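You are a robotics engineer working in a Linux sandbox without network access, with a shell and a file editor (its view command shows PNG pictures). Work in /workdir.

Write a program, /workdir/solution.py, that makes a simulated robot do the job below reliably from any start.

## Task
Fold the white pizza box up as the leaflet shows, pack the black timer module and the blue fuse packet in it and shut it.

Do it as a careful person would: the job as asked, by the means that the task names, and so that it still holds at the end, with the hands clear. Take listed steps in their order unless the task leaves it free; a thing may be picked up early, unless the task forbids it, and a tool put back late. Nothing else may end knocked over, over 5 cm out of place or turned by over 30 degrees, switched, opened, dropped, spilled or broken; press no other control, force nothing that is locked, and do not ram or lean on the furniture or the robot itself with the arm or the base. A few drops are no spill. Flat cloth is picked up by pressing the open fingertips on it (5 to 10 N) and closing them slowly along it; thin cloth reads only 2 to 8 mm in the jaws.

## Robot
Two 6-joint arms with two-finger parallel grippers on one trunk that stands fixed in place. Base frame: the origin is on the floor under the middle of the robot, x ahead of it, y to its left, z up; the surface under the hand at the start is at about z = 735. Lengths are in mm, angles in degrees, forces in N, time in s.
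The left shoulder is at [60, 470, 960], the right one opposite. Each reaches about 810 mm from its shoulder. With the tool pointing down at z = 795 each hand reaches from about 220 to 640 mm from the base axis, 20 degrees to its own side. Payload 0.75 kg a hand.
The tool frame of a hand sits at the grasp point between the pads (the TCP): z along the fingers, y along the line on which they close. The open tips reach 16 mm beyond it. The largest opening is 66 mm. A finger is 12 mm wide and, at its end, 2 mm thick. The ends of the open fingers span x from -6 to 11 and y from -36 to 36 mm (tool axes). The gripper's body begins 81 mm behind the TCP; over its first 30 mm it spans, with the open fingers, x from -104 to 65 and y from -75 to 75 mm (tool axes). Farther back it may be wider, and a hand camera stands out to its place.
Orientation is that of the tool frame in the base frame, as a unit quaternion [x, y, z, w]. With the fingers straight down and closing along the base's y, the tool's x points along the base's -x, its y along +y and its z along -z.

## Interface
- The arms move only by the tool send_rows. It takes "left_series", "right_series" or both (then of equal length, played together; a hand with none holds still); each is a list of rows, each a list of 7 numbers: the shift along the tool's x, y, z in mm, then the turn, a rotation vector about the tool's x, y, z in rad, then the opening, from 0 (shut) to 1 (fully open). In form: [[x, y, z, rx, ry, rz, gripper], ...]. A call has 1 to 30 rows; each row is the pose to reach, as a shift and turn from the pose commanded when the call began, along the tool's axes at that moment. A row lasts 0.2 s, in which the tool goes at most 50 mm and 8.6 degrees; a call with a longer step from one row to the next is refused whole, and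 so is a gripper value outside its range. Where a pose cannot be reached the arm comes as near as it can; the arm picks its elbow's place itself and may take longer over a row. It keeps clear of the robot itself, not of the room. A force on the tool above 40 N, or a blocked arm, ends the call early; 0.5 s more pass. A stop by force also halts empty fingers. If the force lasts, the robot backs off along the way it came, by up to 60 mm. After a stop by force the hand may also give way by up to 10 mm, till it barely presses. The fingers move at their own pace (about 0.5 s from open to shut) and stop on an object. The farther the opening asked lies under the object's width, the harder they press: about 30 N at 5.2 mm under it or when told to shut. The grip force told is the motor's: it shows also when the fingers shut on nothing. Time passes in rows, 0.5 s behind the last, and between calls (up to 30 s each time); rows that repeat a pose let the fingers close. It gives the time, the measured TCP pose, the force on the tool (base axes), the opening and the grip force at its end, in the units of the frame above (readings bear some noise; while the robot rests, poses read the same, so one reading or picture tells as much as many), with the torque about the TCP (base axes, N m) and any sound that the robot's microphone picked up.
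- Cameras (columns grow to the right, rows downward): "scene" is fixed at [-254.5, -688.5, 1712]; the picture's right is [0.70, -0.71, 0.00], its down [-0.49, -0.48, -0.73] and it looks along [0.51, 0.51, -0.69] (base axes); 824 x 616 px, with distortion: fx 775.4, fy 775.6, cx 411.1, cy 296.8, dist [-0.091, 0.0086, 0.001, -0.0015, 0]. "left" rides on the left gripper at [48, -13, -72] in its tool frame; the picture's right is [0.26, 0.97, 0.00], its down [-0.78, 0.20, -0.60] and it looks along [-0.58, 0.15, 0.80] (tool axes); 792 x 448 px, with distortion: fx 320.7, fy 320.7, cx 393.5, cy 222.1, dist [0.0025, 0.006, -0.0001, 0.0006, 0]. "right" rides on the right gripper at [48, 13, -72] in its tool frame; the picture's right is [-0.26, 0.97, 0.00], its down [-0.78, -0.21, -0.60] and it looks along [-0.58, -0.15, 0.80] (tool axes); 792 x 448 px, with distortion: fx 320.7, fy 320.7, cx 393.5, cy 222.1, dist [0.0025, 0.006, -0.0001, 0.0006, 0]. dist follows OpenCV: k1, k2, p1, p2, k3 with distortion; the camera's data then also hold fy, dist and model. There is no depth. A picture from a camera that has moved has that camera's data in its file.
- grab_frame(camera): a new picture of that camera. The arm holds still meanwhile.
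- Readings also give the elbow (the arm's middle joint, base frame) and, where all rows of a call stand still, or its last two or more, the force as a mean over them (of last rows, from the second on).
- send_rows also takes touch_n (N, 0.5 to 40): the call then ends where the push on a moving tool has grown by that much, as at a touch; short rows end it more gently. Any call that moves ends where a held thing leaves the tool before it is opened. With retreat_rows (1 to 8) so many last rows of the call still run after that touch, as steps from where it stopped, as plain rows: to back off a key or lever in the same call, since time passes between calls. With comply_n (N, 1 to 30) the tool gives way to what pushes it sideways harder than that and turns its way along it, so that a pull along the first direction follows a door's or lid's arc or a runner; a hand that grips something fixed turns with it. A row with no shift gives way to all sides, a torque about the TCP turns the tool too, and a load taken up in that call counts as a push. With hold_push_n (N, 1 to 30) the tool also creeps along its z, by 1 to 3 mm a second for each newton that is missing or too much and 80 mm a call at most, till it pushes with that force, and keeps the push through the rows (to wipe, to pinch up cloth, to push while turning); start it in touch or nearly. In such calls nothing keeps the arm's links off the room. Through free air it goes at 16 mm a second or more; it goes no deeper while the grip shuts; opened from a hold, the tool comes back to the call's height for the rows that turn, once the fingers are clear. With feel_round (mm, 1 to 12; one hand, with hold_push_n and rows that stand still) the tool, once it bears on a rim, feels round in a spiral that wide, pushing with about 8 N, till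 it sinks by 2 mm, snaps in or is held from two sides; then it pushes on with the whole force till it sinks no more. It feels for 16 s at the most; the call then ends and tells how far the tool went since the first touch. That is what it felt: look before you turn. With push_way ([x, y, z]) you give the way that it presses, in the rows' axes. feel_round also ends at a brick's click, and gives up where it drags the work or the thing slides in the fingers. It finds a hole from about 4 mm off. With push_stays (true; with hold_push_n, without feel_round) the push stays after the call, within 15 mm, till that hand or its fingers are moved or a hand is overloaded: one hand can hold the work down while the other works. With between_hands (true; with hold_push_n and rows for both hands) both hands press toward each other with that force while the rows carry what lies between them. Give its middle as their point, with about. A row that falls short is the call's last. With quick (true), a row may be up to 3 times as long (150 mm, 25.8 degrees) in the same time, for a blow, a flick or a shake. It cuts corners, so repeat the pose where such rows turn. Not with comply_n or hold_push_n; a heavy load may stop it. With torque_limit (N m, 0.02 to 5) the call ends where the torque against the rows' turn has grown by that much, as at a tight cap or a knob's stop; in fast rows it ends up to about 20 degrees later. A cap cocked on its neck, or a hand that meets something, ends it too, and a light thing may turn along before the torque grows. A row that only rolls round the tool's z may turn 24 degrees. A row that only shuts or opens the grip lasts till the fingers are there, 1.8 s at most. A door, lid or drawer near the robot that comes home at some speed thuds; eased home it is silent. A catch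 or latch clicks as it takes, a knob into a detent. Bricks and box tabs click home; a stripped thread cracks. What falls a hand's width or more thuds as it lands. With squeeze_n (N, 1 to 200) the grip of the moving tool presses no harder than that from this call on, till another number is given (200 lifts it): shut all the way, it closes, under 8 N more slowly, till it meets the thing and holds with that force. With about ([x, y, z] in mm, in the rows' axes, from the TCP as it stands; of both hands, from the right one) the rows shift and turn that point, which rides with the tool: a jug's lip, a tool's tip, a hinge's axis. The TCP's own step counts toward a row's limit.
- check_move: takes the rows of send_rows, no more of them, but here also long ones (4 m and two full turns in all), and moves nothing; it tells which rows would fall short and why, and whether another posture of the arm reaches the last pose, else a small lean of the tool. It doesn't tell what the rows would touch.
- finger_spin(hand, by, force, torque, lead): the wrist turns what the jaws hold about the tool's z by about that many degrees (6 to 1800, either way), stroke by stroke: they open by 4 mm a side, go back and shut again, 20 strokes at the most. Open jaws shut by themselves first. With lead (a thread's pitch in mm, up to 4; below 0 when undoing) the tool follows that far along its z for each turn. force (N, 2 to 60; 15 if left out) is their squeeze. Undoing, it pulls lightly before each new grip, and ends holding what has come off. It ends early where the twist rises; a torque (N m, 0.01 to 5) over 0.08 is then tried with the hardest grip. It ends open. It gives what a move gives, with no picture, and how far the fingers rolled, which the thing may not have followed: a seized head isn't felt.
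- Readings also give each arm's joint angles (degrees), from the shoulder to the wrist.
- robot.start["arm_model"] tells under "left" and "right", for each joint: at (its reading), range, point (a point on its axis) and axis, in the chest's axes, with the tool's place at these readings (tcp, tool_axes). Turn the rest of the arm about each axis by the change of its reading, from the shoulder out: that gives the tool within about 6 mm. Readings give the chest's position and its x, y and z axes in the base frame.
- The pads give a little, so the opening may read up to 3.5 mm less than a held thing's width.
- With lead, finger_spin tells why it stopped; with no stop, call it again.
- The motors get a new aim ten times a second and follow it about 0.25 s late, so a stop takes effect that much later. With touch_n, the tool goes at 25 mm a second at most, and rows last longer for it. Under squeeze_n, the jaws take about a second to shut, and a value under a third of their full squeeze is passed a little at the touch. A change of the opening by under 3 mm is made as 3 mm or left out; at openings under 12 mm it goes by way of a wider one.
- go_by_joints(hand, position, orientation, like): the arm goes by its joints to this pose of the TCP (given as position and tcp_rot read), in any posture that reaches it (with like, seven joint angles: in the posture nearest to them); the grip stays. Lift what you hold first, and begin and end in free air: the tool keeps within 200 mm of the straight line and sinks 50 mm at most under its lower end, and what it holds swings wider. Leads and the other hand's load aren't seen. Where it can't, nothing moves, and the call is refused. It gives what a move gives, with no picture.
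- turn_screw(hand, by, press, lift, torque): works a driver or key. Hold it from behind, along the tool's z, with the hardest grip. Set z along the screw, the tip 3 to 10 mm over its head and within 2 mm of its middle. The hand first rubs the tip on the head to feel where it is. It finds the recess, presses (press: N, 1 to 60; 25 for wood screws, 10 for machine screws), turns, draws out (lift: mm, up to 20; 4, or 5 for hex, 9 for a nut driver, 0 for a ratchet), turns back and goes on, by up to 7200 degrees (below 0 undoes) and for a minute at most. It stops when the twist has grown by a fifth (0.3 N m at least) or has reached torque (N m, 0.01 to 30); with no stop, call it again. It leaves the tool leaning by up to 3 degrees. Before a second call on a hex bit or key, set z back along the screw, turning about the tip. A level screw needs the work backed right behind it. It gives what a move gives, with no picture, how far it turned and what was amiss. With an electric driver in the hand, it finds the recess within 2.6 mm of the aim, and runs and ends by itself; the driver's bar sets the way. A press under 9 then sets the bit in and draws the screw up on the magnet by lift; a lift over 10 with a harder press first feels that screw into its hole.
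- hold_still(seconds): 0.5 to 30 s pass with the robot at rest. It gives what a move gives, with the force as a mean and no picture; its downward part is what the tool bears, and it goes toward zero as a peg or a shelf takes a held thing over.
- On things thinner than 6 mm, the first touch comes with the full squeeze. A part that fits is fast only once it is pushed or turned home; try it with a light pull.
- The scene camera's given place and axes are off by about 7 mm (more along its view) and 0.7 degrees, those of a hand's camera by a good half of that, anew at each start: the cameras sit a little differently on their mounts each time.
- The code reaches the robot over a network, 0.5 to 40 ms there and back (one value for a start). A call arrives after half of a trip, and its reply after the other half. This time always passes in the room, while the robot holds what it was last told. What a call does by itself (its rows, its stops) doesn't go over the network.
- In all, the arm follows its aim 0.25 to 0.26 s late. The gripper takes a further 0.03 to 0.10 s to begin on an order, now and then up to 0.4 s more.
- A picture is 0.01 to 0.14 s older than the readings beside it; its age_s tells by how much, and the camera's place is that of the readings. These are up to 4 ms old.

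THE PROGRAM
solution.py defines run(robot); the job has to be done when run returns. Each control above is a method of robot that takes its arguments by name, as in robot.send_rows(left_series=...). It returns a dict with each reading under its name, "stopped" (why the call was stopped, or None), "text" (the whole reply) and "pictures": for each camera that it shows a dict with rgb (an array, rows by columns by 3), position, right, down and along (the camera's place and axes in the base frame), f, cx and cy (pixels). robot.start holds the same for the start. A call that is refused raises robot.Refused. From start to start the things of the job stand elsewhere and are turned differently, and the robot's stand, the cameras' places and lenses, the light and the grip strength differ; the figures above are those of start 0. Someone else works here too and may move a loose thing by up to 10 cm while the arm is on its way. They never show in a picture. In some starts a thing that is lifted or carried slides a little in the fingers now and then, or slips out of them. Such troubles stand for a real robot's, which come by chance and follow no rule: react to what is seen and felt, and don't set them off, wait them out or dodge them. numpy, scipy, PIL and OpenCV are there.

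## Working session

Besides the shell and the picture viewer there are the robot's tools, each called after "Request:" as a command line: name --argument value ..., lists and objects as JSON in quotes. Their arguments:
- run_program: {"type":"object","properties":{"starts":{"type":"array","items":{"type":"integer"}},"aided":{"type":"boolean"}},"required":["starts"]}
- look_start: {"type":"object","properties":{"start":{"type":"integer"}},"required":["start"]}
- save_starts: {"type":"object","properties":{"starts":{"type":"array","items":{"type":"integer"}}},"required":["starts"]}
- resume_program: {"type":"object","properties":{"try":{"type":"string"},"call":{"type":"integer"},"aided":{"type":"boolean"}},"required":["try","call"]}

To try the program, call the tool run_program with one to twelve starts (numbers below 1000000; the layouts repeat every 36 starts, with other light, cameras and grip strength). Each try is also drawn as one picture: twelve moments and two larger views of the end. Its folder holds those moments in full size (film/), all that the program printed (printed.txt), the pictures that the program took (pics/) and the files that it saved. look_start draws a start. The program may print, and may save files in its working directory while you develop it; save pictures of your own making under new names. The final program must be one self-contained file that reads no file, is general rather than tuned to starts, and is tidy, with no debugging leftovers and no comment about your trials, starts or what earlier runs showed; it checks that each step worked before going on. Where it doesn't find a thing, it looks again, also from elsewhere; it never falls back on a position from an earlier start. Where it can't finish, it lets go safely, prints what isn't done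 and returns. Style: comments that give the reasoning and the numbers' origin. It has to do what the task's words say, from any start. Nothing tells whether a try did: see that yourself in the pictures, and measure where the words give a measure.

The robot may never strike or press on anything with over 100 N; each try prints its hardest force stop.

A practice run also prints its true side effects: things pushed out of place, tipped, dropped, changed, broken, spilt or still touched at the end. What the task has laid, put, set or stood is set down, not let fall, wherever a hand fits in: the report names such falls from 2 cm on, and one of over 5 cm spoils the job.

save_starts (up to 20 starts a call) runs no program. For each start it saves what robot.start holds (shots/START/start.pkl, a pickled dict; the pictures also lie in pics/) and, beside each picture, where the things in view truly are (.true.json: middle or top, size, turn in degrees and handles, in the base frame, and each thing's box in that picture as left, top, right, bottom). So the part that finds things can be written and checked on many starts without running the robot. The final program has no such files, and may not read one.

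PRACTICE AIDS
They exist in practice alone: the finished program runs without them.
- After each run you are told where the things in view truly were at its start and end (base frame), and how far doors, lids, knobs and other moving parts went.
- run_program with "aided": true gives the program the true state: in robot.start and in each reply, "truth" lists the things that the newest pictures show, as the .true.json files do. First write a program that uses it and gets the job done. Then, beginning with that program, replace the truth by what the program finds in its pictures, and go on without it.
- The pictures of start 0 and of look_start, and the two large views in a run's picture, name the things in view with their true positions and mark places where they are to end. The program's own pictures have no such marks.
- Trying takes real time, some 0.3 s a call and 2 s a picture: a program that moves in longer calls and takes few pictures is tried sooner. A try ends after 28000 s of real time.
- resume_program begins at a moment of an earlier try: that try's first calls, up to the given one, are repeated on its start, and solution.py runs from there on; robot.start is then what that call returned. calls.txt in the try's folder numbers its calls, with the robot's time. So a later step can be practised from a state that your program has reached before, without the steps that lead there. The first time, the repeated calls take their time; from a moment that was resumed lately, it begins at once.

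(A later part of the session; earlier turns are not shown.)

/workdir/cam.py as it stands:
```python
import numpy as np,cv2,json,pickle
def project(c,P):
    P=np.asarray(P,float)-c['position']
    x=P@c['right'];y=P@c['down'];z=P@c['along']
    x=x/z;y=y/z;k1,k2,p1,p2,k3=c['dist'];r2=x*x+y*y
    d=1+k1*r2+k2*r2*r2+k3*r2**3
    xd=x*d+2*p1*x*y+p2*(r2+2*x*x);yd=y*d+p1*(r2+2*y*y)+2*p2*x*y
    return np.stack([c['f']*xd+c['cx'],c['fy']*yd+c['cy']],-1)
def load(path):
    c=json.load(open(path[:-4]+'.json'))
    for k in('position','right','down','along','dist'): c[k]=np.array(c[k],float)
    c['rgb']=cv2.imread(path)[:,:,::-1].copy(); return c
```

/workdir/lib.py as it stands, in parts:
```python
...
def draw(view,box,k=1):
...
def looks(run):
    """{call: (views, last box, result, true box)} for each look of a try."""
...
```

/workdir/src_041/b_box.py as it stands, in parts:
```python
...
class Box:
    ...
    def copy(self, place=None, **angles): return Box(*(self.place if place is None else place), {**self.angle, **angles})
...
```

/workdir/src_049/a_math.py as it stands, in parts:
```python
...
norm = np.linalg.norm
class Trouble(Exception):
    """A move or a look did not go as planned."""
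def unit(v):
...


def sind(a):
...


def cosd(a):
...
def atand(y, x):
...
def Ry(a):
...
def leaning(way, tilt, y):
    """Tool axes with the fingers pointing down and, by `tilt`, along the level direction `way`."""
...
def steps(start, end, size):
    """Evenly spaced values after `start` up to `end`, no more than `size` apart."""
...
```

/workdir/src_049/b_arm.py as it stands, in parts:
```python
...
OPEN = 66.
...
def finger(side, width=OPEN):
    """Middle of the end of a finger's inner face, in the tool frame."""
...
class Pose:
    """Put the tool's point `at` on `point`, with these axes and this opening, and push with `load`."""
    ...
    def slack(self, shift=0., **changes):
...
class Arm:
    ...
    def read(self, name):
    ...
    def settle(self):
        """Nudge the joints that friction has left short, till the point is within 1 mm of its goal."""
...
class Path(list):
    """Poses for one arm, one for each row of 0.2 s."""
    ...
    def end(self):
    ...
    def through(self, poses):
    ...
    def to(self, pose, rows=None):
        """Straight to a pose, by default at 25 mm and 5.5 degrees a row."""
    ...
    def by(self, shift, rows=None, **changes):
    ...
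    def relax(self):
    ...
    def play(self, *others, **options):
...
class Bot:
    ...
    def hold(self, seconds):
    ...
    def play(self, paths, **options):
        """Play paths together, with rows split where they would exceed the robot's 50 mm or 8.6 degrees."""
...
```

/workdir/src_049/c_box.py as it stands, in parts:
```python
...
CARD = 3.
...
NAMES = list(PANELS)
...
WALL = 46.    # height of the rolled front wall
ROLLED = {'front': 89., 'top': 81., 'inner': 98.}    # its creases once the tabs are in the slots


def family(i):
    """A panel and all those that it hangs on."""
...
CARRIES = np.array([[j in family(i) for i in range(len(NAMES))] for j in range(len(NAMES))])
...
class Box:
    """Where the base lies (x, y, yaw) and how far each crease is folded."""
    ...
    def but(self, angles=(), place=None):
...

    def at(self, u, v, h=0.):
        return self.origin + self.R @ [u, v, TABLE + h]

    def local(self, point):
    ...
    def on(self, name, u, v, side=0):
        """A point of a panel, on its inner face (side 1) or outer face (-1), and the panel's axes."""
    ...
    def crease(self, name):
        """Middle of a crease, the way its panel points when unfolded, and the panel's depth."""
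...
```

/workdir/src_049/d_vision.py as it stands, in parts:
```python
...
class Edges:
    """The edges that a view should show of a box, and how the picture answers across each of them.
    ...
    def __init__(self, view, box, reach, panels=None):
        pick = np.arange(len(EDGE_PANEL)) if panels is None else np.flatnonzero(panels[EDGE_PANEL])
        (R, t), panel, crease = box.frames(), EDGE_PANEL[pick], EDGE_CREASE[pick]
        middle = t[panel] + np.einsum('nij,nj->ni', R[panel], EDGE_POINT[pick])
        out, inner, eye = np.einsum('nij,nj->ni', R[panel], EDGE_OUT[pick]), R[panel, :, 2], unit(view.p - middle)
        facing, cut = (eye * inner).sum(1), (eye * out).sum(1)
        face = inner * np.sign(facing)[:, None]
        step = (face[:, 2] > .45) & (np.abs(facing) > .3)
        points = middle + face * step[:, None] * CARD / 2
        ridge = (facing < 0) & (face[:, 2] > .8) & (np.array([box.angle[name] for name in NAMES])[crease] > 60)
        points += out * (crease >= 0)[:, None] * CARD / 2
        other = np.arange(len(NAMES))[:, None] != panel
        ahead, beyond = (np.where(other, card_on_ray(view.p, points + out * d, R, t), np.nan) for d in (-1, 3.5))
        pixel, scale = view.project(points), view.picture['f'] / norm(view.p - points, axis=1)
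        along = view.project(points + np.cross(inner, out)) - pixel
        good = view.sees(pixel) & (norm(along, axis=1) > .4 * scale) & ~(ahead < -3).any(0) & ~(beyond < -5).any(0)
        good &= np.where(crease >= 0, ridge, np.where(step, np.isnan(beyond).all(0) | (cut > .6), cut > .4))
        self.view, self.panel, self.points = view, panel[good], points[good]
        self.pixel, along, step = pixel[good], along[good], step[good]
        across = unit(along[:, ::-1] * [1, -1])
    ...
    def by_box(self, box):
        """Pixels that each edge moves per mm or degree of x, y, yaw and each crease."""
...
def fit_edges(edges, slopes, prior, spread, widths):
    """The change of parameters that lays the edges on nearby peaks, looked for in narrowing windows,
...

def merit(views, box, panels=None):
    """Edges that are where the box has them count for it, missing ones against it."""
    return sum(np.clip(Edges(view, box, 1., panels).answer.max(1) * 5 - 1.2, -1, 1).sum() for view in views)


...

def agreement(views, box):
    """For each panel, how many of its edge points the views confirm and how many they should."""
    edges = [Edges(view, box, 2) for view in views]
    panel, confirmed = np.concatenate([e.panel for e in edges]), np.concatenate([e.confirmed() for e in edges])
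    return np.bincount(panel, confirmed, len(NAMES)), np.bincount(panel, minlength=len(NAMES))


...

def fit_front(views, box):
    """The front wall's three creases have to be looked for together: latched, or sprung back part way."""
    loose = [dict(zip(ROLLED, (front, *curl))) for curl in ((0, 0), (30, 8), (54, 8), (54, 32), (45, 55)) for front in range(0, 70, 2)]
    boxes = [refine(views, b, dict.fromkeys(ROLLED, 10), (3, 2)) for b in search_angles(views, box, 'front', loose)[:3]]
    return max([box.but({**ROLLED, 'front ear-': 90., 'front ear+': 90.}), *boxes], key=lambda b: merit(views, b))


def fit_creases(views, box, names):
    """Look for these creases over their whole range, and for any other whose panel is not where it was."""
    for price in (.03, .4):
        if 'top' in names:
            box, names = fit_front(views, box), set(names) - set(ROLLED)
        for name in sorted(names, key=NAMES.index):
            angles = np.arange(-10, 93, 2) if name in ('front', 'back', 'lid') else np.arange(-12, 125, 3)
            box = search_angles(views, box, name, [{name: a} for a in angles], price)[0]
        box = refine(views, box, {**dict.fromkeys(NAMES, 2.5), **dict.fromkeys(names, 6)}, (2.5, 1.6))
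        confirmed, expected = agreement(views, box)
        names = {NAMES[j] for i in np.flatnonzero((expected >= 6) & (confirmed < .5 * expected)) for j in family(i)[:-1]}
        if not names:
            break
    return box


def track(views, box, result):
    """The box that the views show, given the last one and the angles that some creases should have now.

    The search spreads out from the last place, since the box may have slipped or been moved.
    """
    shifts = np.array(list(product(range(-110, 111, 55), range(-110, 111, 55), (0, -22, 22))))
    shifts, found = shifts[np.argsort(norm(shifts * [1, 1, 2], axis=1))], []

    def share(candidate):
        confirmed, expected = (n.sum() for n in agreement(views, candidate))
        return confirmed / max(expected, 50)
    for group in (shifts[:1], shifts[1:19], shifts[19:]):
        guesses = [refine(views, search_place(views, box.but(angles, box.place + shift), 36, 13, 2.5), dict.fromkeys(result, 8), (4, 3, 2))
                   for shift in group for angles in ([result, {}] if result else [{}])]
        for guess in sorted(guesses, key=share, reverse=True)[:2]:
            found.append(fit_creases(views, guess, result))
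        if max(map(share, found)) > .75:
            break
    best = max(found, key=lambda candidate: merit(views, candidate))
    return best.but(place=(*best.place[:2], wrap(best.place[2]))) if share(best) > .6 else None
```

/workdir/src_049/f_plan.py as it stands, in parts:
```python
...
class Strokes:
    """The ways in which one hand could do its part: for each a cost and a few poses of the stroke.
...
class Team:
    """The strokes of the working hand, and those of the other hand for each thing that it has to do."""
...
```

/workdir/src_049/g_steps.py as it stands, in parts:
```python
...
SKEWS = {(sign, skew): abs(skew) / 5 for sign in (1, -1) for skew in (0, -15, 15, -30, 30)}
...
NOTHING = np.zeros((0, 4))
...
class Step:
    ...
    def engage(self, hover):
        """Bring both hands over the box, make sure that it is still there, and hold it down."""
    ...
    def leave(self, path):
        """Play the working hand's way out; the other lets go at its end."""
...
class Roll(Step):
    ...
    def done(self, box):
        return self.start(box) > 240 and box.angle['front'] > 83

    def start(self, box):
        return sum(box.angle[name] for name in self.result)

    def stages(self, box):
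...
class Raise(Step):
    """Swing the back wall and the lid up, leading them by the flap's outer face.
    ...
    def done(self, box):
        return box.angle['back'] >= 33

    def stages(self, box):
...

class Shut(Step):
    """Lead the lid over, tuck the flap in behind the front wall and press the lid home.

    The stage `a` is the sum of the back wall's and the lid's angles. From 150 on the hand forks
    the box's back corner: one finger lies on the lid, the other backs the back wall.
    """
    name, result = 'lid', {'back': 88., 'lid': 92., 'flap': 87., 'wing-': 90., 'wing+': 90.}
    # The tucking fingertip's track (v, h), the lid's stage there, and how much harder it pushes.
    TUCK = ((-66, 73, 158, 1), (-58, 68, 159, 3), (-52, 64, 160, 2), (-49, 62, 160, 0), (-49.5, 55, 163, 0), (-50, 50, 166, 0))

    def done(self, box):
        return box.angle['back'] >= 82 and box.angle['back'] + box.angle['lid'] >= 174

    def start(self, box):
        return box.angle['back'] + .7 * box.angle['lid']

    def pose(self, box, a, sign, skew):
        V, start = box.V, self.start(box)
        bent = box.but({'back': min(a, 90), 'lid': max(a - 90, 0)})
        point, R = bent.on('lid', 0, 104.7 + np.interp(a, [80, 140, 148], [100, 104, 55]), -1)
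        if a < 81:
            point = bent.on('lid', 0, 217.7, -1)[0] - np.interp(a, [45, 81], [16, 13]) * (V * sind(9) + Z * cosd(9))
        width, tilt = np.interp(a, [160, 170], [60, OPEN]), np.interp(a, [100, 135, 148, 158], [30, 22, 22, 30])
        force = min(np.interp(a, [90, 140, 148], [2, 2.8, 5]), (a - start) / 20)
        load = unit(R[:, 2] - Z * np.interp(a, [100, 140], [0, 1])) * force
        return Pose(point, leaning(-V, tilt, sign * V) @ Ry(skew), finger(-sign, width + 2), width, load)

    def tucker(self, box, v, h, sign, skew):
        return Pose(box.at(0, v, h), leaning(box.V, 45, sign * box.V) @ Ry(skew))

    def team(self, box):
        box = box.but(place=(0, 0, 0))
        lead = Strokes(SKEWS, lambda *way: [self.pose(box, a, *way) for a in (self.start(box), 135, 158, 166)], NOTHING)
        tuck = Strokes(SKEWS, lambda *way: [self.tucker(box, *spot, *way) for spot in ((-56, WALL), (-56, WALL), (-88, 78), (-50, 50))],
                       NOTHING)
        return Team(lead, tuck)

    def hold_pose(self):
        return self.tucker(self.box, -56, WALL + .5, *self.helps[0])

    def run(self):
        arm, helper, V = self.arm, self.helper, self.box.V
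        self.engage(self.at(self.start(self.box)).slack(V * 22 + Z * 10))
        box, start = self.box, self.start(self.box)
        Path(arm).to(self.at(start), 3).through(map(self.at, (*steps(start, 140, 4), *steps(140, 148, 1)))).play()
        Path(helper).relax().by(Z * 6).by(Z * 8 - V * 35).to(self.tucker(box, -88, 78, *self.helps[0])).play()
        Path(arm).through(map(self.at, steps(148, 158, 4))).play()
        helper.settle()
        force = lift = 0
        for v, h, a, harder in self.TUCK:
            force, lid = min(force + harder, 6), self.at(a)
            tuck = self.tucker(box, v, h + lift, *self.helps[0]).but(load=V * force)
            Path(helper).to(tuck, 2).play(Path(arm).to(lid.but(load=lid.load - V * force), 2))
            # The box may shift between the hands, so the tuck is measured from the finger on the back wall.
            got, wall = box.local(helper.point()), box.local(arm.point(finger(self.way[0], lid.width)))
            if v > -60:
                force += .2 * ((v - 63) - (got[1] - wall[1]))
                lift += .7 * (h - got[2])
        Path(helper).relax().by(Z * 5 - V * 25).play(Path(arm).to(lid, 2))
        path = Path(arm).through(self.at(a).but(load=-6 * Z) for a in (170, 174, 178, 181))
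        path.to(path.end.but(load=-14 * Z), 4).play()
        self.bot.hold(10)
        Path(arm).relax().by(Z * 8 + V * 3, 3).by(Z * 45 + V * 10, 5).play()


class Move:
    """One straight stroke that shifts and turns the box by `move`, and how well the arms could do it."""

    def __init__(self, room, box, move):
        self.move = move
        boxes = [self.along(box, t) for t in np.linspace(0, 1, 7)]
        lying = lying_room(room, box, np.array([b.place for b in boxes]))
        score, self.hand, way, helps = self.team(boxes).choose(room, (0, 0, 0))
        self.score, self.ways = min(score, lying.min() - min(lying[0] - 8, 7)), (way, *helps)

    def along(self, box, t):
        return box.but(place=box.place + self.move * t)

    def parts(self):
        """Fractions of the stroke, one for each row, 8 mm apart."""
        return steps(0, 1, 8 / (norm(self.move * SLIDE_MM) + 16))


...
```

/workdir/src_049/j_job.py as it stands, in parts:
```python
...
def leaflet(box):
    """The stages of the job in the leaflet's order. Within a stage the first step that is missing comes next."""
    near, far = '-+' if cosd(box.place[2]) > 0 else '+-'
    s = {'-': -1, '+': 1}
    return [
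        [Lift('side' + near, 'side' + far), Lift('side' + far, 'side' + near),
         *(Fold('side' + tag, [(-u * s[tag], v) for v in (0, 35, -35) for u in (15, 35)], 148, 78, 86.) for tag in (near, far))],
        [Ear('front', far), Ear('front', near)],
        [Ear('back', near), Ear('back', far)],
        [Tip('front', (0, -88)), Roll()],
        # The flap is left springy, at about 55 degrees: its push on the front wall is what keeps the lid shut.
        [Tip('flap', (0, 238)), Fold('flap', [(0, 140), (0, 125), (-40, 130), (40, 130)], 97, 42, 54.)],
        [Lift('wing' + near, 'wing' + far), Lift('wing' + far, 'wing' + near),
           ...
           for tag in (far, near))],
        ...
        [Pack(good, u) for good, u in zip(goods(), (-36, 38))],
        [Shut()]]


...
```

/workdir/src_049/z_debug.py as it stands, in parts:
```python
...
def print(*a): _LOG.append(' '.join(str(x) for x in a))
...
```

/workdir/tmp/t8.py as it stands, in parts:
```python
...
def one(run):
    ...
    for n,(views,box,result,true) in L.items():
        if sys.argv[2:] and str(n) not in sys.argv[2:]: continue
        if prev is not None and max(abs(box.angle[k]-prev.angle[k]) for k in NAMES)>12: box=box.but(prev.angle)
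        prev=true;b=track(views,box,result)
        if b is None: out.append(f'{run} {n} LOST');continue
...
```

View /workdir/tmp/o.png

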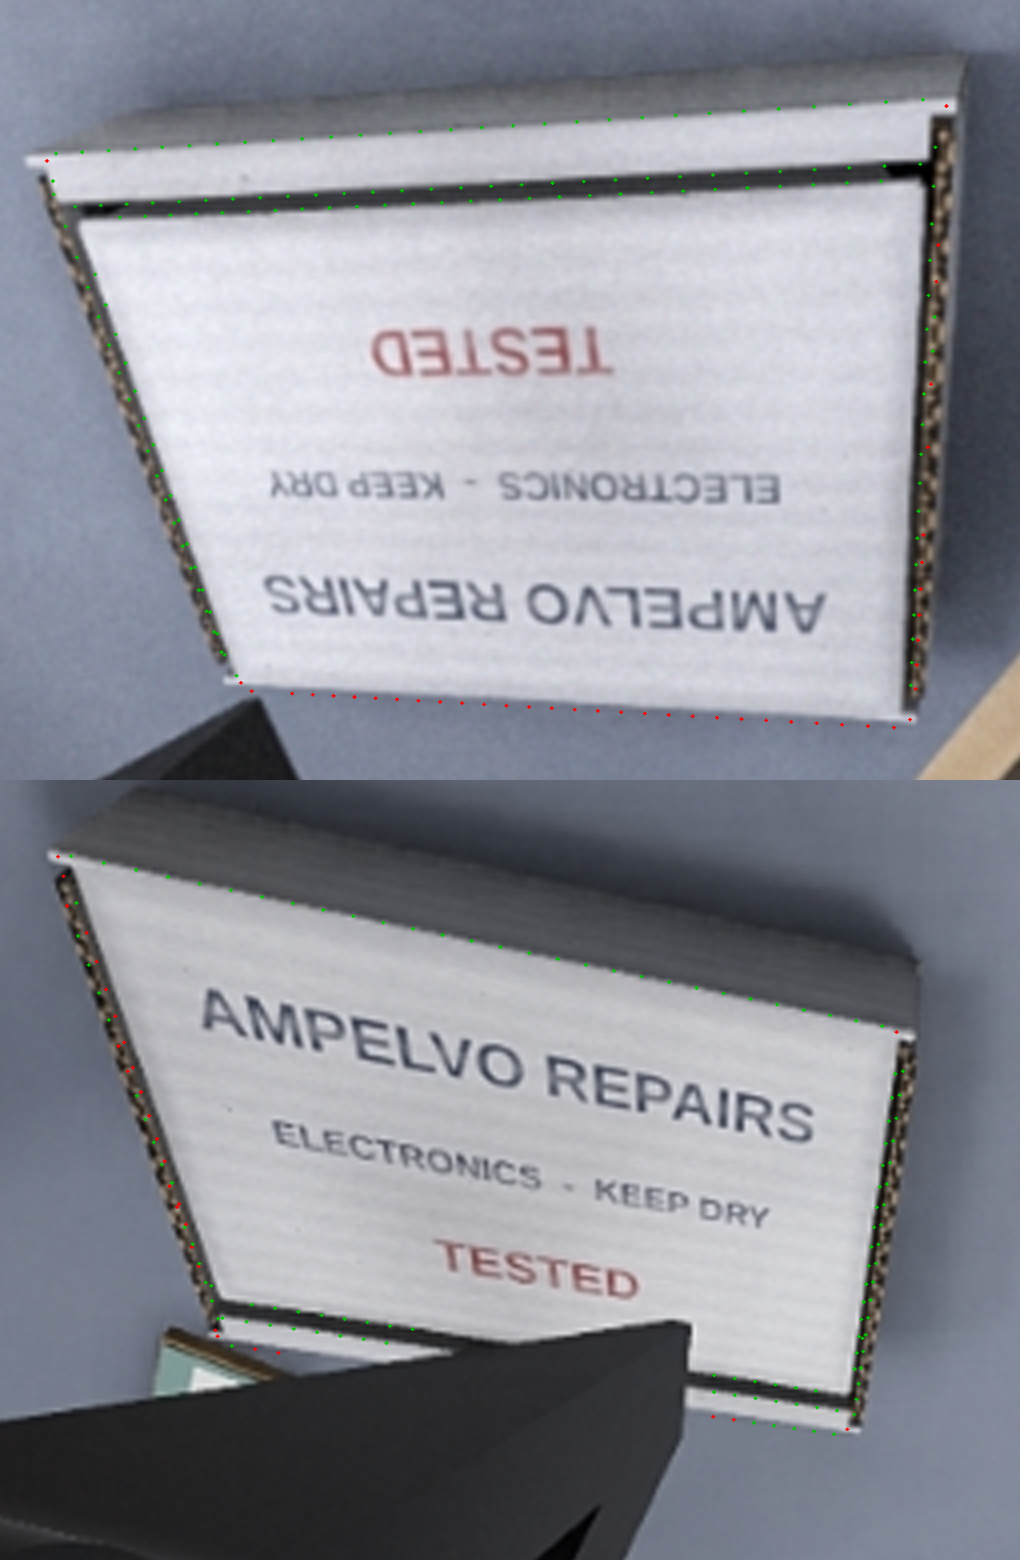

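```bash
cd /workdir && (OMP_NUM_THREADS=1 timeout 560 ./py tmp/t8.py 048 > tmp/before.txt; cut -c1-170 tmp/before.txt)
```

```text
048_start0 527 [-0.1 -0.1 -0.2] top+9(84) 314/370
048_start0 557 [-0.2 -0.6 -0.1] top+11(84) 291/360
048_start0 583 [-0.8 -0.2 -0. ] top+12(84) 293/362
048_start0 608 [ 0.3 -0.9  0.1] wing+-58(94) 152/174
048_start0 631 [1.5 5.1 0.1] front-7(89) back+8(87) lid-4(95) flap-32(84) 312/370
048_start0 635 [ 1.  -3.5  0.1] front+5(89) back-4(87) lid+6(95) 300/364
048_start0: 41 looks 25 s
048_start17 67 [ 0.4 -0.4 -0. ] side--5(0) 413/414
048_start17 75 [ 0.2 -0.8 -0.1] side--4(0) 384/389
048_start17 352 [ 0.4 -0.3 -0. ] front+21(52) top+10(41) inner-61(63) 301/362
048_start17 389 [ 0.4 -0.3  0.1] top+19(40) inner-23(62) 321/340
048_start17: 24 looks 18 s
048_start23 276 [-0.3 -0.5 -0. ] top-11(57) inner+13(33) 334/359
048_start23 393 [-0.6  0.2  0. ] inner-10(50) 329/341
048_start23: 22 looks 19 s
048_start30 274 [-0.3 -0.9 -0.1] top+9(56) inner-12(33) 294/315
048_start30 346 [ 0.3  0.2 -0.1] top+11(87) 400/444
048_start30 500 [ 0.5 -0.6  0.1] top+17(87) 293/351
048_start30 555 [-0.5 -0.3 -0. ] top+10(87) 316/406
048_start30 580 [-0.2 -1.9  0.1] back+36(52) lid-54(53) flap+46(27) wing++4(96) 172/214
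048_start30 595 [ 1.  -1.9 -0. ] lid+4(53) 199/266
048_start30 620 [ 0.4 -1.1  0.4] back+7(19) wing-+20(88) 177/234
048_start30 632 [-0.4 -0.1 -0.1] top+17(87) 273/393
048_start30 655 [ 0.5 -1.3  0.1] top+20(87) wing-+24(87) 231/331
048_start30 683 [ 0.3 -1.2 -0.2] back-10(27) 238/264
048_start30 692 [-0.2  0.1  0.1] top+12(87) 277/356
048_start30: 43 looks 98 s
048_start33 319 [-0.2 -0.2  0.1] top-9(87) 348/363
048_start33 333 [0.8 0.2 0. ] top-10(87) 340/357
048_start33 349 [-0.   0.1  0. ] top-10(87) 373/391
048_start33 441 [ 0.7 -1.1  0. ] back-4(46) lid+6(1) 279/320
048_start33 472 [ 0.2 -0.7 -0. ] lid+6(1) 278/324
048_start33 521 [ 2.6 -7.3  0.1] front+10(89) back-10(87) lid+11(94) side-+5(90) front ear-+8(90) front ear++8(90) wing+-6(96) 292/354
048_start33 546 [ 5.4 -6.2  0.1] front+10(89) back-10(87) lid+11(94) flap-20(86) side++4(90) front ear++16(90) 268/336
048_start33: 33 looks 25 s
048_start4 274 [-0.5  0.1 -0.2] top-9(82) 351/371
048_start4 398 [-0.6 -0.1  0.1] top+15(82) lid-6(1) 280/371
048_start4 421 [-0.4  1.5 -0.1] top+11(82) 285/337
048_start4 442 [ 0.9 -0.3  0.2] top+10(82) 291/355
048_start4 465 [0.3 0.6 0. ] lid+5(46) flap-22(50) wing+-41(95) 135/166
048_start4 471 [-0.3  1.3  0.1] flap-4(50) wing++10(95) 131/142
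048_start4 485 [-1.1 -0.2 -0.1] back+9(17) flap-9(68) wing--8(99) 222/282
048_start4 517 [-1.6  0.4  0.2] back+73(7) lid+39(12) flap+34(68) wing--9(99) wing+-5(95) 48/61
048_start4: 35 looks 51 s
```

```bash
cd /workdir && python3 - <<'E'
p='src/c_box.py';s=open(p).read()
s=s.replace('''ROLLED = {'front': 89., 'top': 81., 'inner': 98.}    # its creases once the tabs are in the slots
''','''ROLLED = {'front': 89., 'top': 83., 'inner': 96.}    # its creases once the tabs are in the slots
SHUT = {'back': 87., 'lid': 94., 'flap': 86.}    # the lid's once the flap is tucked in behind it
''')
s=s.replace('''    def at(self, u, v, h=0.):''','''    def total(self, *names):
        return sum(self.angle[name] for name in names)

    @property
    def rolled(self):
        """Let go without being latched, the front wall springs back to about 52 degrees."""
        return self.angle['front'] > 78 and self.total(*ROLLED) > 240

    @property
    def shut(self):
        """Let go without being tucked in, back wall and lid spring back to about 50 degrees each."""
        return self.rolled and self.angle['back'] > 72 and self.total('back', 'lid') > 160

    def locked(self):
        """The angles that the latched front wall and the tucked flap leave no choice in."""
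        walls = {name + tag: 89.5 for name in ('side', 'front ear') for tag in '-+'}
        return {**ROLLED, **walls, **{name: SHUT[name] for name in ('back', 'flap') if self.shut}} if self.rolled else {}

    def at(self, u, v, h=0.):''')
open(p,'w').write(s)
p='src/d_vision.py';s=open(p).read()
s=s.replace('''        points = middle + face * step[:, None] * CARD / 2
''','''        # Creases are rounded, so their outer edge lies short of the corner.
        points = middle + CARD / 2 * np.where(crease[:, None] >= 0, .7 * (face + out), face * step[:, None])
''')
s=s.replace('''        points += out * (crease >= 0)[:, None] * CARD / 2
''','')
a=s.index('def merit(');b=s.index('def agreement(')
s=s[:a]+'''def merit(views, box, panels=None, reach=1.):
    """Edges that are within `reach` pixels of where the box has them count for it, missing ones against it."""
    return sum(np.clip(Edges(view, box, reach, panels).answer.max(1) * 5 - 1.2, -1, 1).sum() for view in views)


def search_angles(views, box, name, choices, price=.03, reach=1.):
    """The box with each of several sets of angles, those first that the pictures show best.
    Each degree of change has its price in merit."""
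    def score(angles):
        change = sum(abs(angle - box.angle[crease]) for crease, angle in angles.items())
        return merit(views, box.but(angles), CARRIES[NAMES.index(name)], reach) - price * change
    return [box.but(angles) for angles in sorted(choices, key=score, reverse=True)]


def search_crease(views, box, name, price):
    angles = np.arange(-10, 93, 2) if name in ('front', 'back', 'lid') else np.arange(-12, 125, 3)
    return search_angles(views, box, name, [{name: a} for a in angles], price)[0]


def refine(views, box, spread, widths, place_spread=(20, 20, 10)):
    """Fit place and creases together; `spread` tells how far each crease may be from where it is."""
    box, spread = box.but(box.locked()), {**spread, **dict.fromkeys(box.locked(), .01)}
    expected = np.array([*box.place, *(box.angle[name] for name in NAMES[1:])])
    state, spread = expected.copy(), [*place_spread, *(spread.get(name, 1.5) for name in NAMES[1:])]
    for window in (widths, (1, .7)):
        edges = [Edges(view, box, 2 * widths[0] + 2) for view in views]
        state += fit_edges(edges, np.vstack([e.by_box(box) for e in edges]), expected - state, spread, window)[0]
        box = Box(state[:3], zip(NAMES[1:], state[3:]))
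    return box


'''+s[b:]
a=s.index('def fit_front(');b=s.index('def track(')
s=s[:a]+'''def fit_front(views, box):
    """The front wall's three creases have to be looked for together: latched, or sprung back part way."""
    curls = ((0, 0), (30, 8), (54, 8), (54, 32), (54, 48), (42, 62))
    loose = [dict(zip(ROLLED, (front, *curl))) for curl in curls for front in range(0, 70, 2)]
    boxes = [box.but(ROLLED), *search_angles(views, box, 'front', loose, reach=1.5)[:4]]
    return max((refine(views, b, dict.fromkeys(ROLLED, 10), (3, 2)) for b in boxes), key=lambda b: merit(views, b))


def fit_lid(views, box):
    """Likewise the back wall and the lid, which show few edges of their own once the wings stand up."""
    loose = [{'back': back, 'lid': lid} for back in range(0, 73, 8) for lid in np.arange(-4, 70, 2.5)]
    boxes = [refine(views, b, {'back': 5, 'lid': 5}, (4, 3, 2)) for b in search_angles(views, box, 'back', loose, reach=2.5)[:5]]
    boxes = [box.but(SHUT), *(search_crease(views, b, 'flap', .1) for b in boxes)]
    return max((refine(views, b, dict.fromkeys(SHUT, 3), (3, 2)) for b in boxes), key=lambda b: merit(views, b))


def fit_creases(views, box, names):
    """Look for these creases over their whole range, and for any other whose panel is not where it was."""
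    for price in (.03, .4):
        if 'top' in names or 'front' in names and box.rolled:
            box, names = fit_front(views, box), set(names) - set(ROLLED)
        if 'back' in names and box.total('wing-', 'wing+') > 140:
            box, names = fit_lid(views, box), set(names) - set(SHUT)
        for name in sorted(set(names) - set(box.locked()), key=NAMES.index):
            box = search_crease(views, box, name, price)
        box = refine(views, box, {**dict.fromkeys(NAMES, 2.5), **dict.fromkeys(names, 6)}, (2.5, 1.6))
        confirmed, expected = agreement(views, box)
        names = {NAMES[j] for i in np.flatnonzero((expected >= 6) & (confirmed < .5 * expected)) for j in family(i)[:-1]}
        if not names:
            break
    return box


'''+s[b:]
open(p,'w').write(s)
p='tmp/t8.py';s=open(p).read()
s=s.replace("prev=true;b=","result={k:a for k,a in result.items() if not('flap' in result and 'wing' in k)};prev=true;b=").replace("if prev is not None and max(abs(box.angle[k]-prev.angle[k]) for k in NAMES)>12:","if prev is not None and max(abs(box.angle[k]-prev.angle[k]) for k in NAMES)>9:")
open(p,'w').write(s)
E
OMP_NUM_THREADS=1 timeout 560 ./py tmp/t8.py 048 | cut -c1-170
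```

```text
048_start0 434 [-1.3 -0.1  0. ] wing++5(1) 340/376
048_start0: 41 looks 72 s
048_start17 67 [ 0.4 -0.4 -0. ] side--5(0) 413/414
048_start17 75 [ 0.2 -0.8 -0.1] side--4(0) 384/389
048_start17 282 [ 0.2 -0.5 -0.1] top-10(54) inner+16(41) front ear++7(87) 314/346
048_start17: 24 looks 19 s
048_start23 276 [-0.3 -0.5 -0. ] top-15(57) inner+19(33) 332/358
048_start23 302 [-0.1 -0.5 -0. ] top-17(57) inner+14(38) 328/347
048_start23 328 [-0.5  0.8  0. ] top-13(57) inner+16(41) 325/346
048_start23 367 [-0.1 -0.1  0.1] top-13(57) inner+11(45) 331/347
048_start23 393 [-0.5  0.1  0. ] top-10(57) inner+10(50) 348/393
048_start23: 22 looks 16 s
048_start30 274 [ 0.  -1.2  0. ] front+5(52) top-33(56) inner+31(33) 309/353
048_start30 300 [-0.2 -0.2  0.1] top-15(57) inner+20(36) 278/305
048_start30 580 [-0.2 -0.9  0.1] back+21(52) lid-33(53) flap+36(27) 175/216
048_start30 620 [ 0.3 -0.   0.1] flap+43(77) 165/218
048_start30 655 [ 0.3 -1.1 -0. ] wing-+24(87) 191/288
048_start30 683 [ 0.3 -0.8 -0.2] back-12(27) 238/264
048_start30: 43 looks 123 s
048_start33 441 [0.1 0.1 0.1] lid+5(1) 289/308
048_start33 472 [-0.1 -0.2  0. ] back-4(46) lid+6(1) 292/311
048_start33: 33 looks 56 s
048_start4 274 [-0.7  0.4 -0.1] flap+5(17) 349/371
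048_start4 398 [-0.5  0.1  0.2] lid-6(1) 237/322
048_start4 471 [-0.6  1.   0. ] lid+5(46) flap-6(50) 127/141
048_start4: 35 looks 87 s
```

```bash
cd /workdir && OMP_NUM_THREADS=1 ./py - <<'E'
from lib import *
rows=[]
for run,n in(('048_start4',398),('048_start30',580)):
    views,box,result,true=looks(run)[n];result={k:a for k,a in result.items() if 'wing' not in k};b=track(views,box,result)
    t=refine(views,true,{},(2,1.5));print([(k,round(true.angle[k]),round(t.angle[k]),round(b.angle[k])) for k in('back','lid','flap','wing-','wing+')],merit(views,t),merit(views,b))
    rows.append(np.hstack([draw(v,t) for v in views]))
cv2.imwrite('tmp/o.png',np.vstack(rows))
E
```

```text
[('back', 44, 45, 47), ('lid', 1, -1, -5), ('flap', 50, 52, 53), ('wing-', 99, 100, 101), ('wing+', 95, 94, 93)] 263.77801152586164 264.47724344652283
[('back', 52, 52, 72), ('lid', 53, 53, 22), ('flap', 27, 27, 61), ('wing-', 88, 88, 89), ('wing+', 96, 96, 95)] 143.32724764558515 141.9192450761803
```

View /workdir/tmp/o.png

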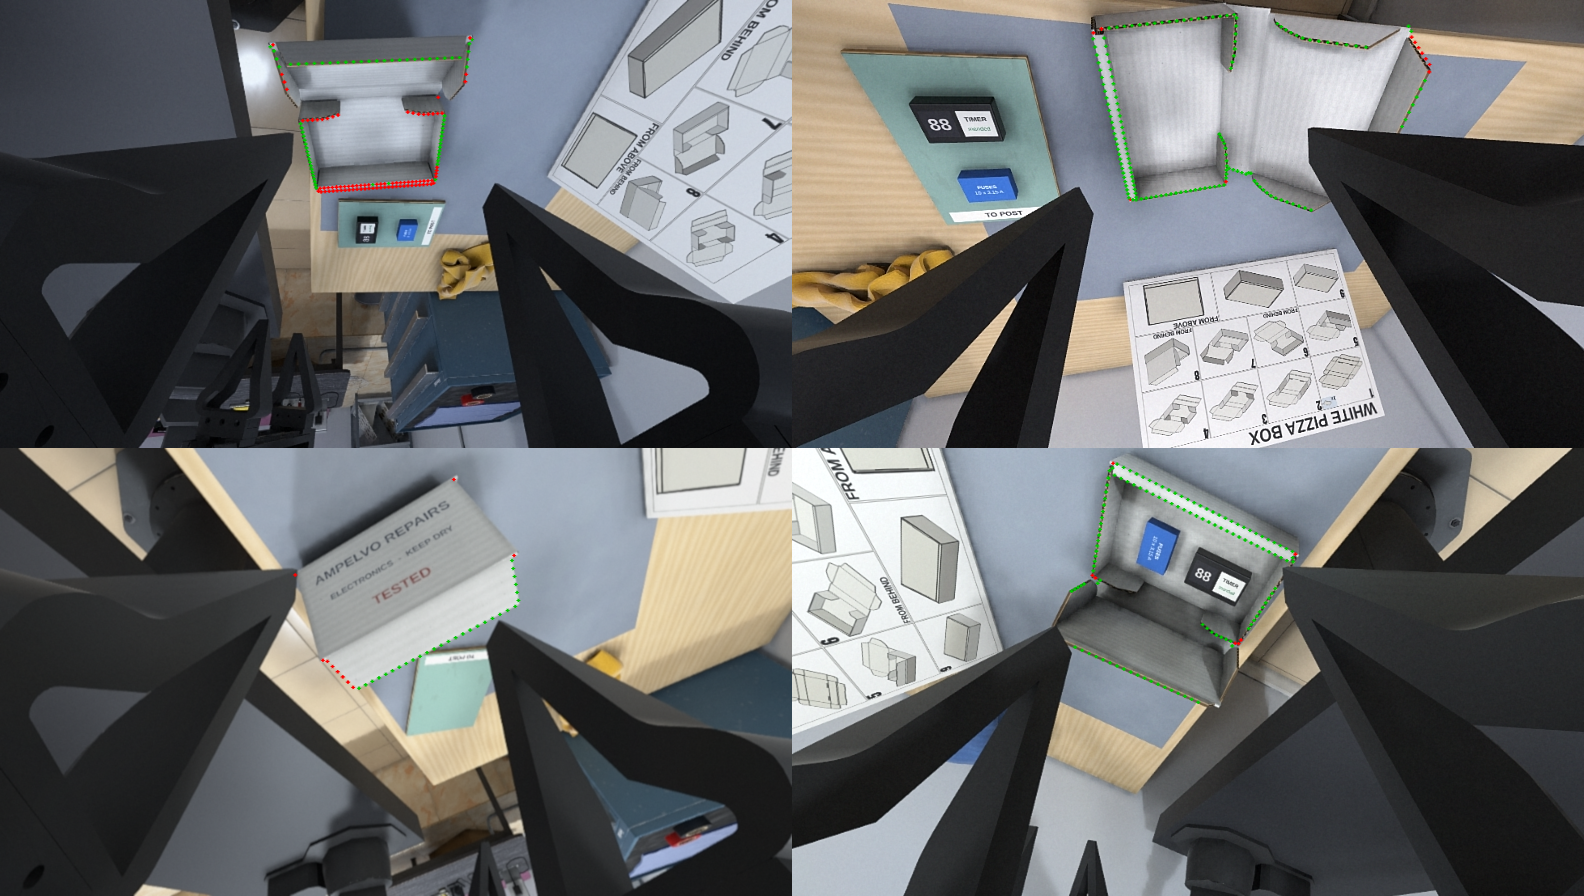

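```bash
cd /workdir && python3 - <<'E'
p='src/d_vision.py';s=open(p).read()
s=s.replace("for back in range(0, 73, 8)","for back in range(4, 53, 8)")
open(p,'w').write(s)
p='src/g_steps.py';s=open(p).read()
s=s.replace('''        return self.start(box) > 240 and box.angle['front'] > 83

    def start(self, box):
        return sum(box.angle[name] for name in self.result)
''','''        return box.rolled

    def start(self, box):
        return box.total(*ROLLED)
''')
s=s.replace("        return box.angle['back'] >= 33\n","        return box.total('back', 'lid') >= 33\n")
a=s.index('class Shut(');b=s.index('class Move:')
s=s[:a]+'''class Shut(Step):
    """Lead the lid over, tuck the flap in behind the front wall and press the lid home.

    The stage `a` is the sum of the back wall's and the lid's angles. From 148 on the hand forks
    the box's back corner: one finger lies on the lid, the other backs the back wall.
    """
    name, result = 'lid', SHUT

    def done(self, box):
        return box.shut and self.start(box) >= 174

    def start(self, box):
        return box.total('back', 'lid')

    def bent(self, box, a):
        lid = max(min(box.angle['lid'], 50), a - 90)
        return box.but({'back': a - lid, 'lid': lid})

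    def pose(self, box, a, sign, skew):
        V, bent = box.V, self.bent(box, a)
        point, R = bent.on('lid', 0, 104.7 + np.interp(a, [80, 140, 148], [100, 104, 55]), -1)
        if a < 81:    # so far the lid overhangs, and the finger's side bears on its end
            point = bent.on('lid', 0, 217.7, -1)[0] - np.interp(a, [45, 81], [16, 13]) * (V * sind(9) + Z * cosd(9))
        width, tilt = np.interp(a, [160, 170], [60, OPEN]), np.interp(a, [100, 135, 148, 158], [30, 22, 22, 30])
        force = min(np.interp(a, [90, 140, 148], [2, 2.8, 4]), (a - self.start(box)) / 20)
        load = unit(R[:, 2] - Z * np.interp(a, [100, 140], [0, 1])) * force
        return Pose(point, leaning(-V, tilt, sign * V) @ Ry(skew), finger(-sign, width + 2), width, load)

    def tucker(self, box, v, h, sign, skew):
        return Pose(box.at(0, v, h), leaning(box.V, 45, sign * box.V) @ Ry(skew))

    def team(self, box):
        box = box.but(place=(0, 0, 0))
        lead = Strokes(SKEWS, lambda *way: [self.pose(box, a, *way) for a in (self.start(box), 135, 148, 157, 166)], NOTHING)
        spots = (-57, WALL), (-57, WALL), (-92, 96), (-47, 64), (-51, 50)
        return Team(lead, Strokes(SKEWS, lambda *way: [self.tucker(box, *spot, *way) for spot in spots], NOTHING))

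    def hold_pose(self):
        return self.tucker(self.box, -57, WALL + .5, *self.helps[0])

    def on_flap(self, a, fold):
        """The tucking fingertip 24 mm down the flap, whose crease then takes 0.09 N for each degree."""
        point, R = self.bent(self.box, a).but({'flap': fold}).on('flap', 0, 241.7, -1)
        return self.hold_pose().but(point=point, load=R[:, 2] * .09 * max(fold - self.box.angle['flap'], 0))

    def tuck(self):
        """The flap's edge passes the front wall from 98 degrees on. The fingertip sticks to the card,
        so its track alone sets both the flap's and the lid's angle."""
        arm, helper, box, V = self.arm, self.helper, self.box, self.box.V
        _, v, h = box.local(arm.point(arm.goal.at))
        first = 180 - atand(h - WALL - .5, 61.5 - v)    # the finger on the lid tells how far down it is
        Path(helper).to(self.on_flap(first, box.angle['flap'] - 30)).play()
        helper.settle()
        extra = np.zeros(3)
        for a, fold in (*np.linspace((first, box.angle['flap']), (157, 106), 6), (160, 106), (163, 105), (166, 104)):
            for _ in range(4 if fold > 100 else 2):
                # Should the box give way, the finger behind its back wall goes along with it.
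                given = max(box.local(arm.point(finger(self.way[0], arm.width)))[1] - 66, 0) * (fold > 80)
                tip, lid = self.on_flap(a, fold).but(V * given), self.at(a)
                load = tip.load + extra
                Path(helper).to(tip.but(load=load), 2).play(Path(arm).to(lid.but(load=lid.load - V * (V @ load)), 2))
                short = tip.point - helper.point()
                extra = np.clip(extra + .3 * short, -5, 5)
                if norm(short) < 3:
                    break
            if abs(short @ V) > 6 or abs(short[2]) > 6:
                raise Trouble('the flap did not go in')
        Path(helper).relax().by(Z * 5 - V * 25).play(Path(arm).to(lid, 2))

    def run(self):
        arm, helper, V = self.arm, self.helper, self.box.V
        self.engage(self.at(self.start(self.box)).slack(V * 22 + Z * 20))
        start = self.start(self.box)
        Path(arm).to(self.at(start), 3).play()
        if not self.box.shut:
            Path(arm).through(map(self.at, (*steps(start, 140, 4), *steps(140, 148, 1)))).play()
            Path(helper).relax().by(Z * 4).by(Z * 4 - V * 35).by(Z * 42).play()
            Path(arm).through(map(self.at, (150, 152))).play()
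            self.tuck()
        path = Path(arm).through(self.at(a).but(load=-6 * Z) for a in (170, 174, 178, 181))
        path.to(path.end.but(load=-14 * Z), 4).play()
        self.bot.hold(10)
        self.leave(Path(arm).relax().by(Z * 8 + V * 3, 3).by(Z * 45 + V * 10, 5))


'''+s[b:]
open(p,'w').write(s)
p='src/j_job.py';s=open(p).read()
s=s.replace("        [Shut()]]","        [Raise(), Shut()]]")
open(p,'w').write(s)
E
./res.py 048_start4 442
```

```text
048_start4
```

Request:
resume_program --try "048_start4" --call 442 --aided true

```text
start 4: the program ran to its end; ended at 1186 s after 98 calls; force stops 0; side effects: none; picture: runs/050_start4/film.png
truly, at the start (base frame, mm): white pizza box middle [447.0, 57.0, 736.0], turned 179.0 degrees; black timer module middle [353.0, -288.0, 752.0], turned 92.0 degrees; white pizza box inside top [447.0, 55.0, 738.0], turned 179.0 degrees; blue fuse packet middle [433.0, -285.0, 752.0], turned 92.0 degrees; white pizza box right front ear middle [336.0, 144.0, 736.0], turned to -0.0 degrees (shut 90.0, open 0.0); white pizza box right side middle [334.0, 58.0, 736.0], turned to 0.0 degrees (shut 90.0, open 0.0); small goods board middle [398.0, -286.0, 739.0], turned 92.0 degrees; white pizza box front wall middle [449.0, 140.0, 736.0], turned to -0.0 degrees (shut 90.0, open 0.0); white pizza box right back ear middle [333.0, -24.0, 736.0], turned to 0.0 degrees (shut 90.0, open 0.0); white pizza box wall top middle [449.0, 165.0, 736.0], turned to -0.0 degrees (shut 90.0, open 0.0); white pizza box inner wall middle [449.0, 189.0, 736.0], turned to 0.0 degrees (shut 90.0, open 0.0); yellow towel middle [609.0, -437.0, 759.0], its own corners [[627.0, -353.0, 738.0], [683.0, -443.0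, 740.0], [641.0, -587.0, 748.0], [632.0, -372.0, 775.0]], 24% lying open; white pizza box back wall middle [446.0, -27.0, 736.0], turned to -0.0 degrees (shut 90.0, open 0.0); white pizza box lid flap middle [444.0, -178.0, 736.0], turned to 0.0 degrees (shut 90.0, open 0.0); white pizza box right lid wing middle [342.0, -105.0, 736.0], turned to 0.0 degrees (shut 90.0, open 0.0); white pizza box left front ear middle [562.0, 140.0, 736.0], turned to -0.0 degrees (shut 90.0, open 0.0)
truly, at the end (base frame, mm): white pizza box middle [338.0, -84.0, 736.0], turned 10.0 degrees; white pizza box inside top [338.0, -82.0, 738.0], turned 10.0 degrees; white pizza box left lid wing middle [254.0, -94.0, 762.0], turned to 97.8 degrees (shut 90.0, open 0.0); white pizza box left side middle [248.0, -100.0, 758.0], turned to 89.7 degrees (shut 90.0, open 0.0); white pizza box wall top middle [348.0, -142.0, 780.0], turned to 82.3 degrees (shut 90.0, open 0.0); white pizza box lid middle [337.0, -77.0, 777.0], turned to 94.9 degrees (shut 90.0, open 0.0); white pizza box left back ear middle [262.0, -38.0, 758.0], turned to 89.3 degrees (shut 90.0, open 0.0); white pizza box inner wall middle [348.0, -138.0, 759.0], turned to 96.6 degrees (shut 90.0, open 0.0); white pizza box lid flap middle [347.0, -133.0, 758.0], turned to 84.6 degrees (shut 90.0, open 0.0); white pizza box front wall middle [349.0, -145.0, 758.0], turned to 89.4 degrees (shut 90.0, open 0.0); white pizza box back wall middle [327.0, -22.0, 758.0], turned to 87.3 degrees (shut 90.0, open 0.0); white pizza box right side middle [428.0, -68.0, 758.0], turned to 89.7 degrees (shut 90.0, open 0.0); small goods board middle [398.0, -286.0, 739.0], turned 92.0 degrees
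truly, parts that move: white pizza box right front ear turns from 90 (shut) to 0 (open) degrees: -0 at the start, -13.3 to 145.9 on the way, 89.5 at the end; white pizza box right side turns from 90 (shut) to 0 (open) degrees: 0 at the start, 0 to 140.4 on the way, 89.7 at the end; white pizza box front wall turns from 90 (shut) to 0 (open) degrees: -0 at the start, -0.3 to 91.6 on the way, 89.4 at the end; white pizza box right back ear turns from 90 (shut) to 0 (open) degrees: 0 at the start, -13.2 to 153.4 on the way, 89.5 at the end; white pizza box wall top turns from 90 (shut) to 0 (open) degrees: -0 at the start, -0 to 82.5 on the way, 82.3 at the end; white pizza box inner wall turns from 90 (shut) to 0 (open) degrees: 0 at the start, 0 to 110.7 on the way, 96.6 at the end; white pizza box back wall turns from 90 (shut) to 0 (open) degrees: -0 at the start, -2.4 to 90.6 on the way, 87.3 at the end; white pizza box lid flap turns from 90 (shut) to 0 (open) degrees: 0 at the start, -0.1 to 116.4 on the way, 84.6 at the end
```

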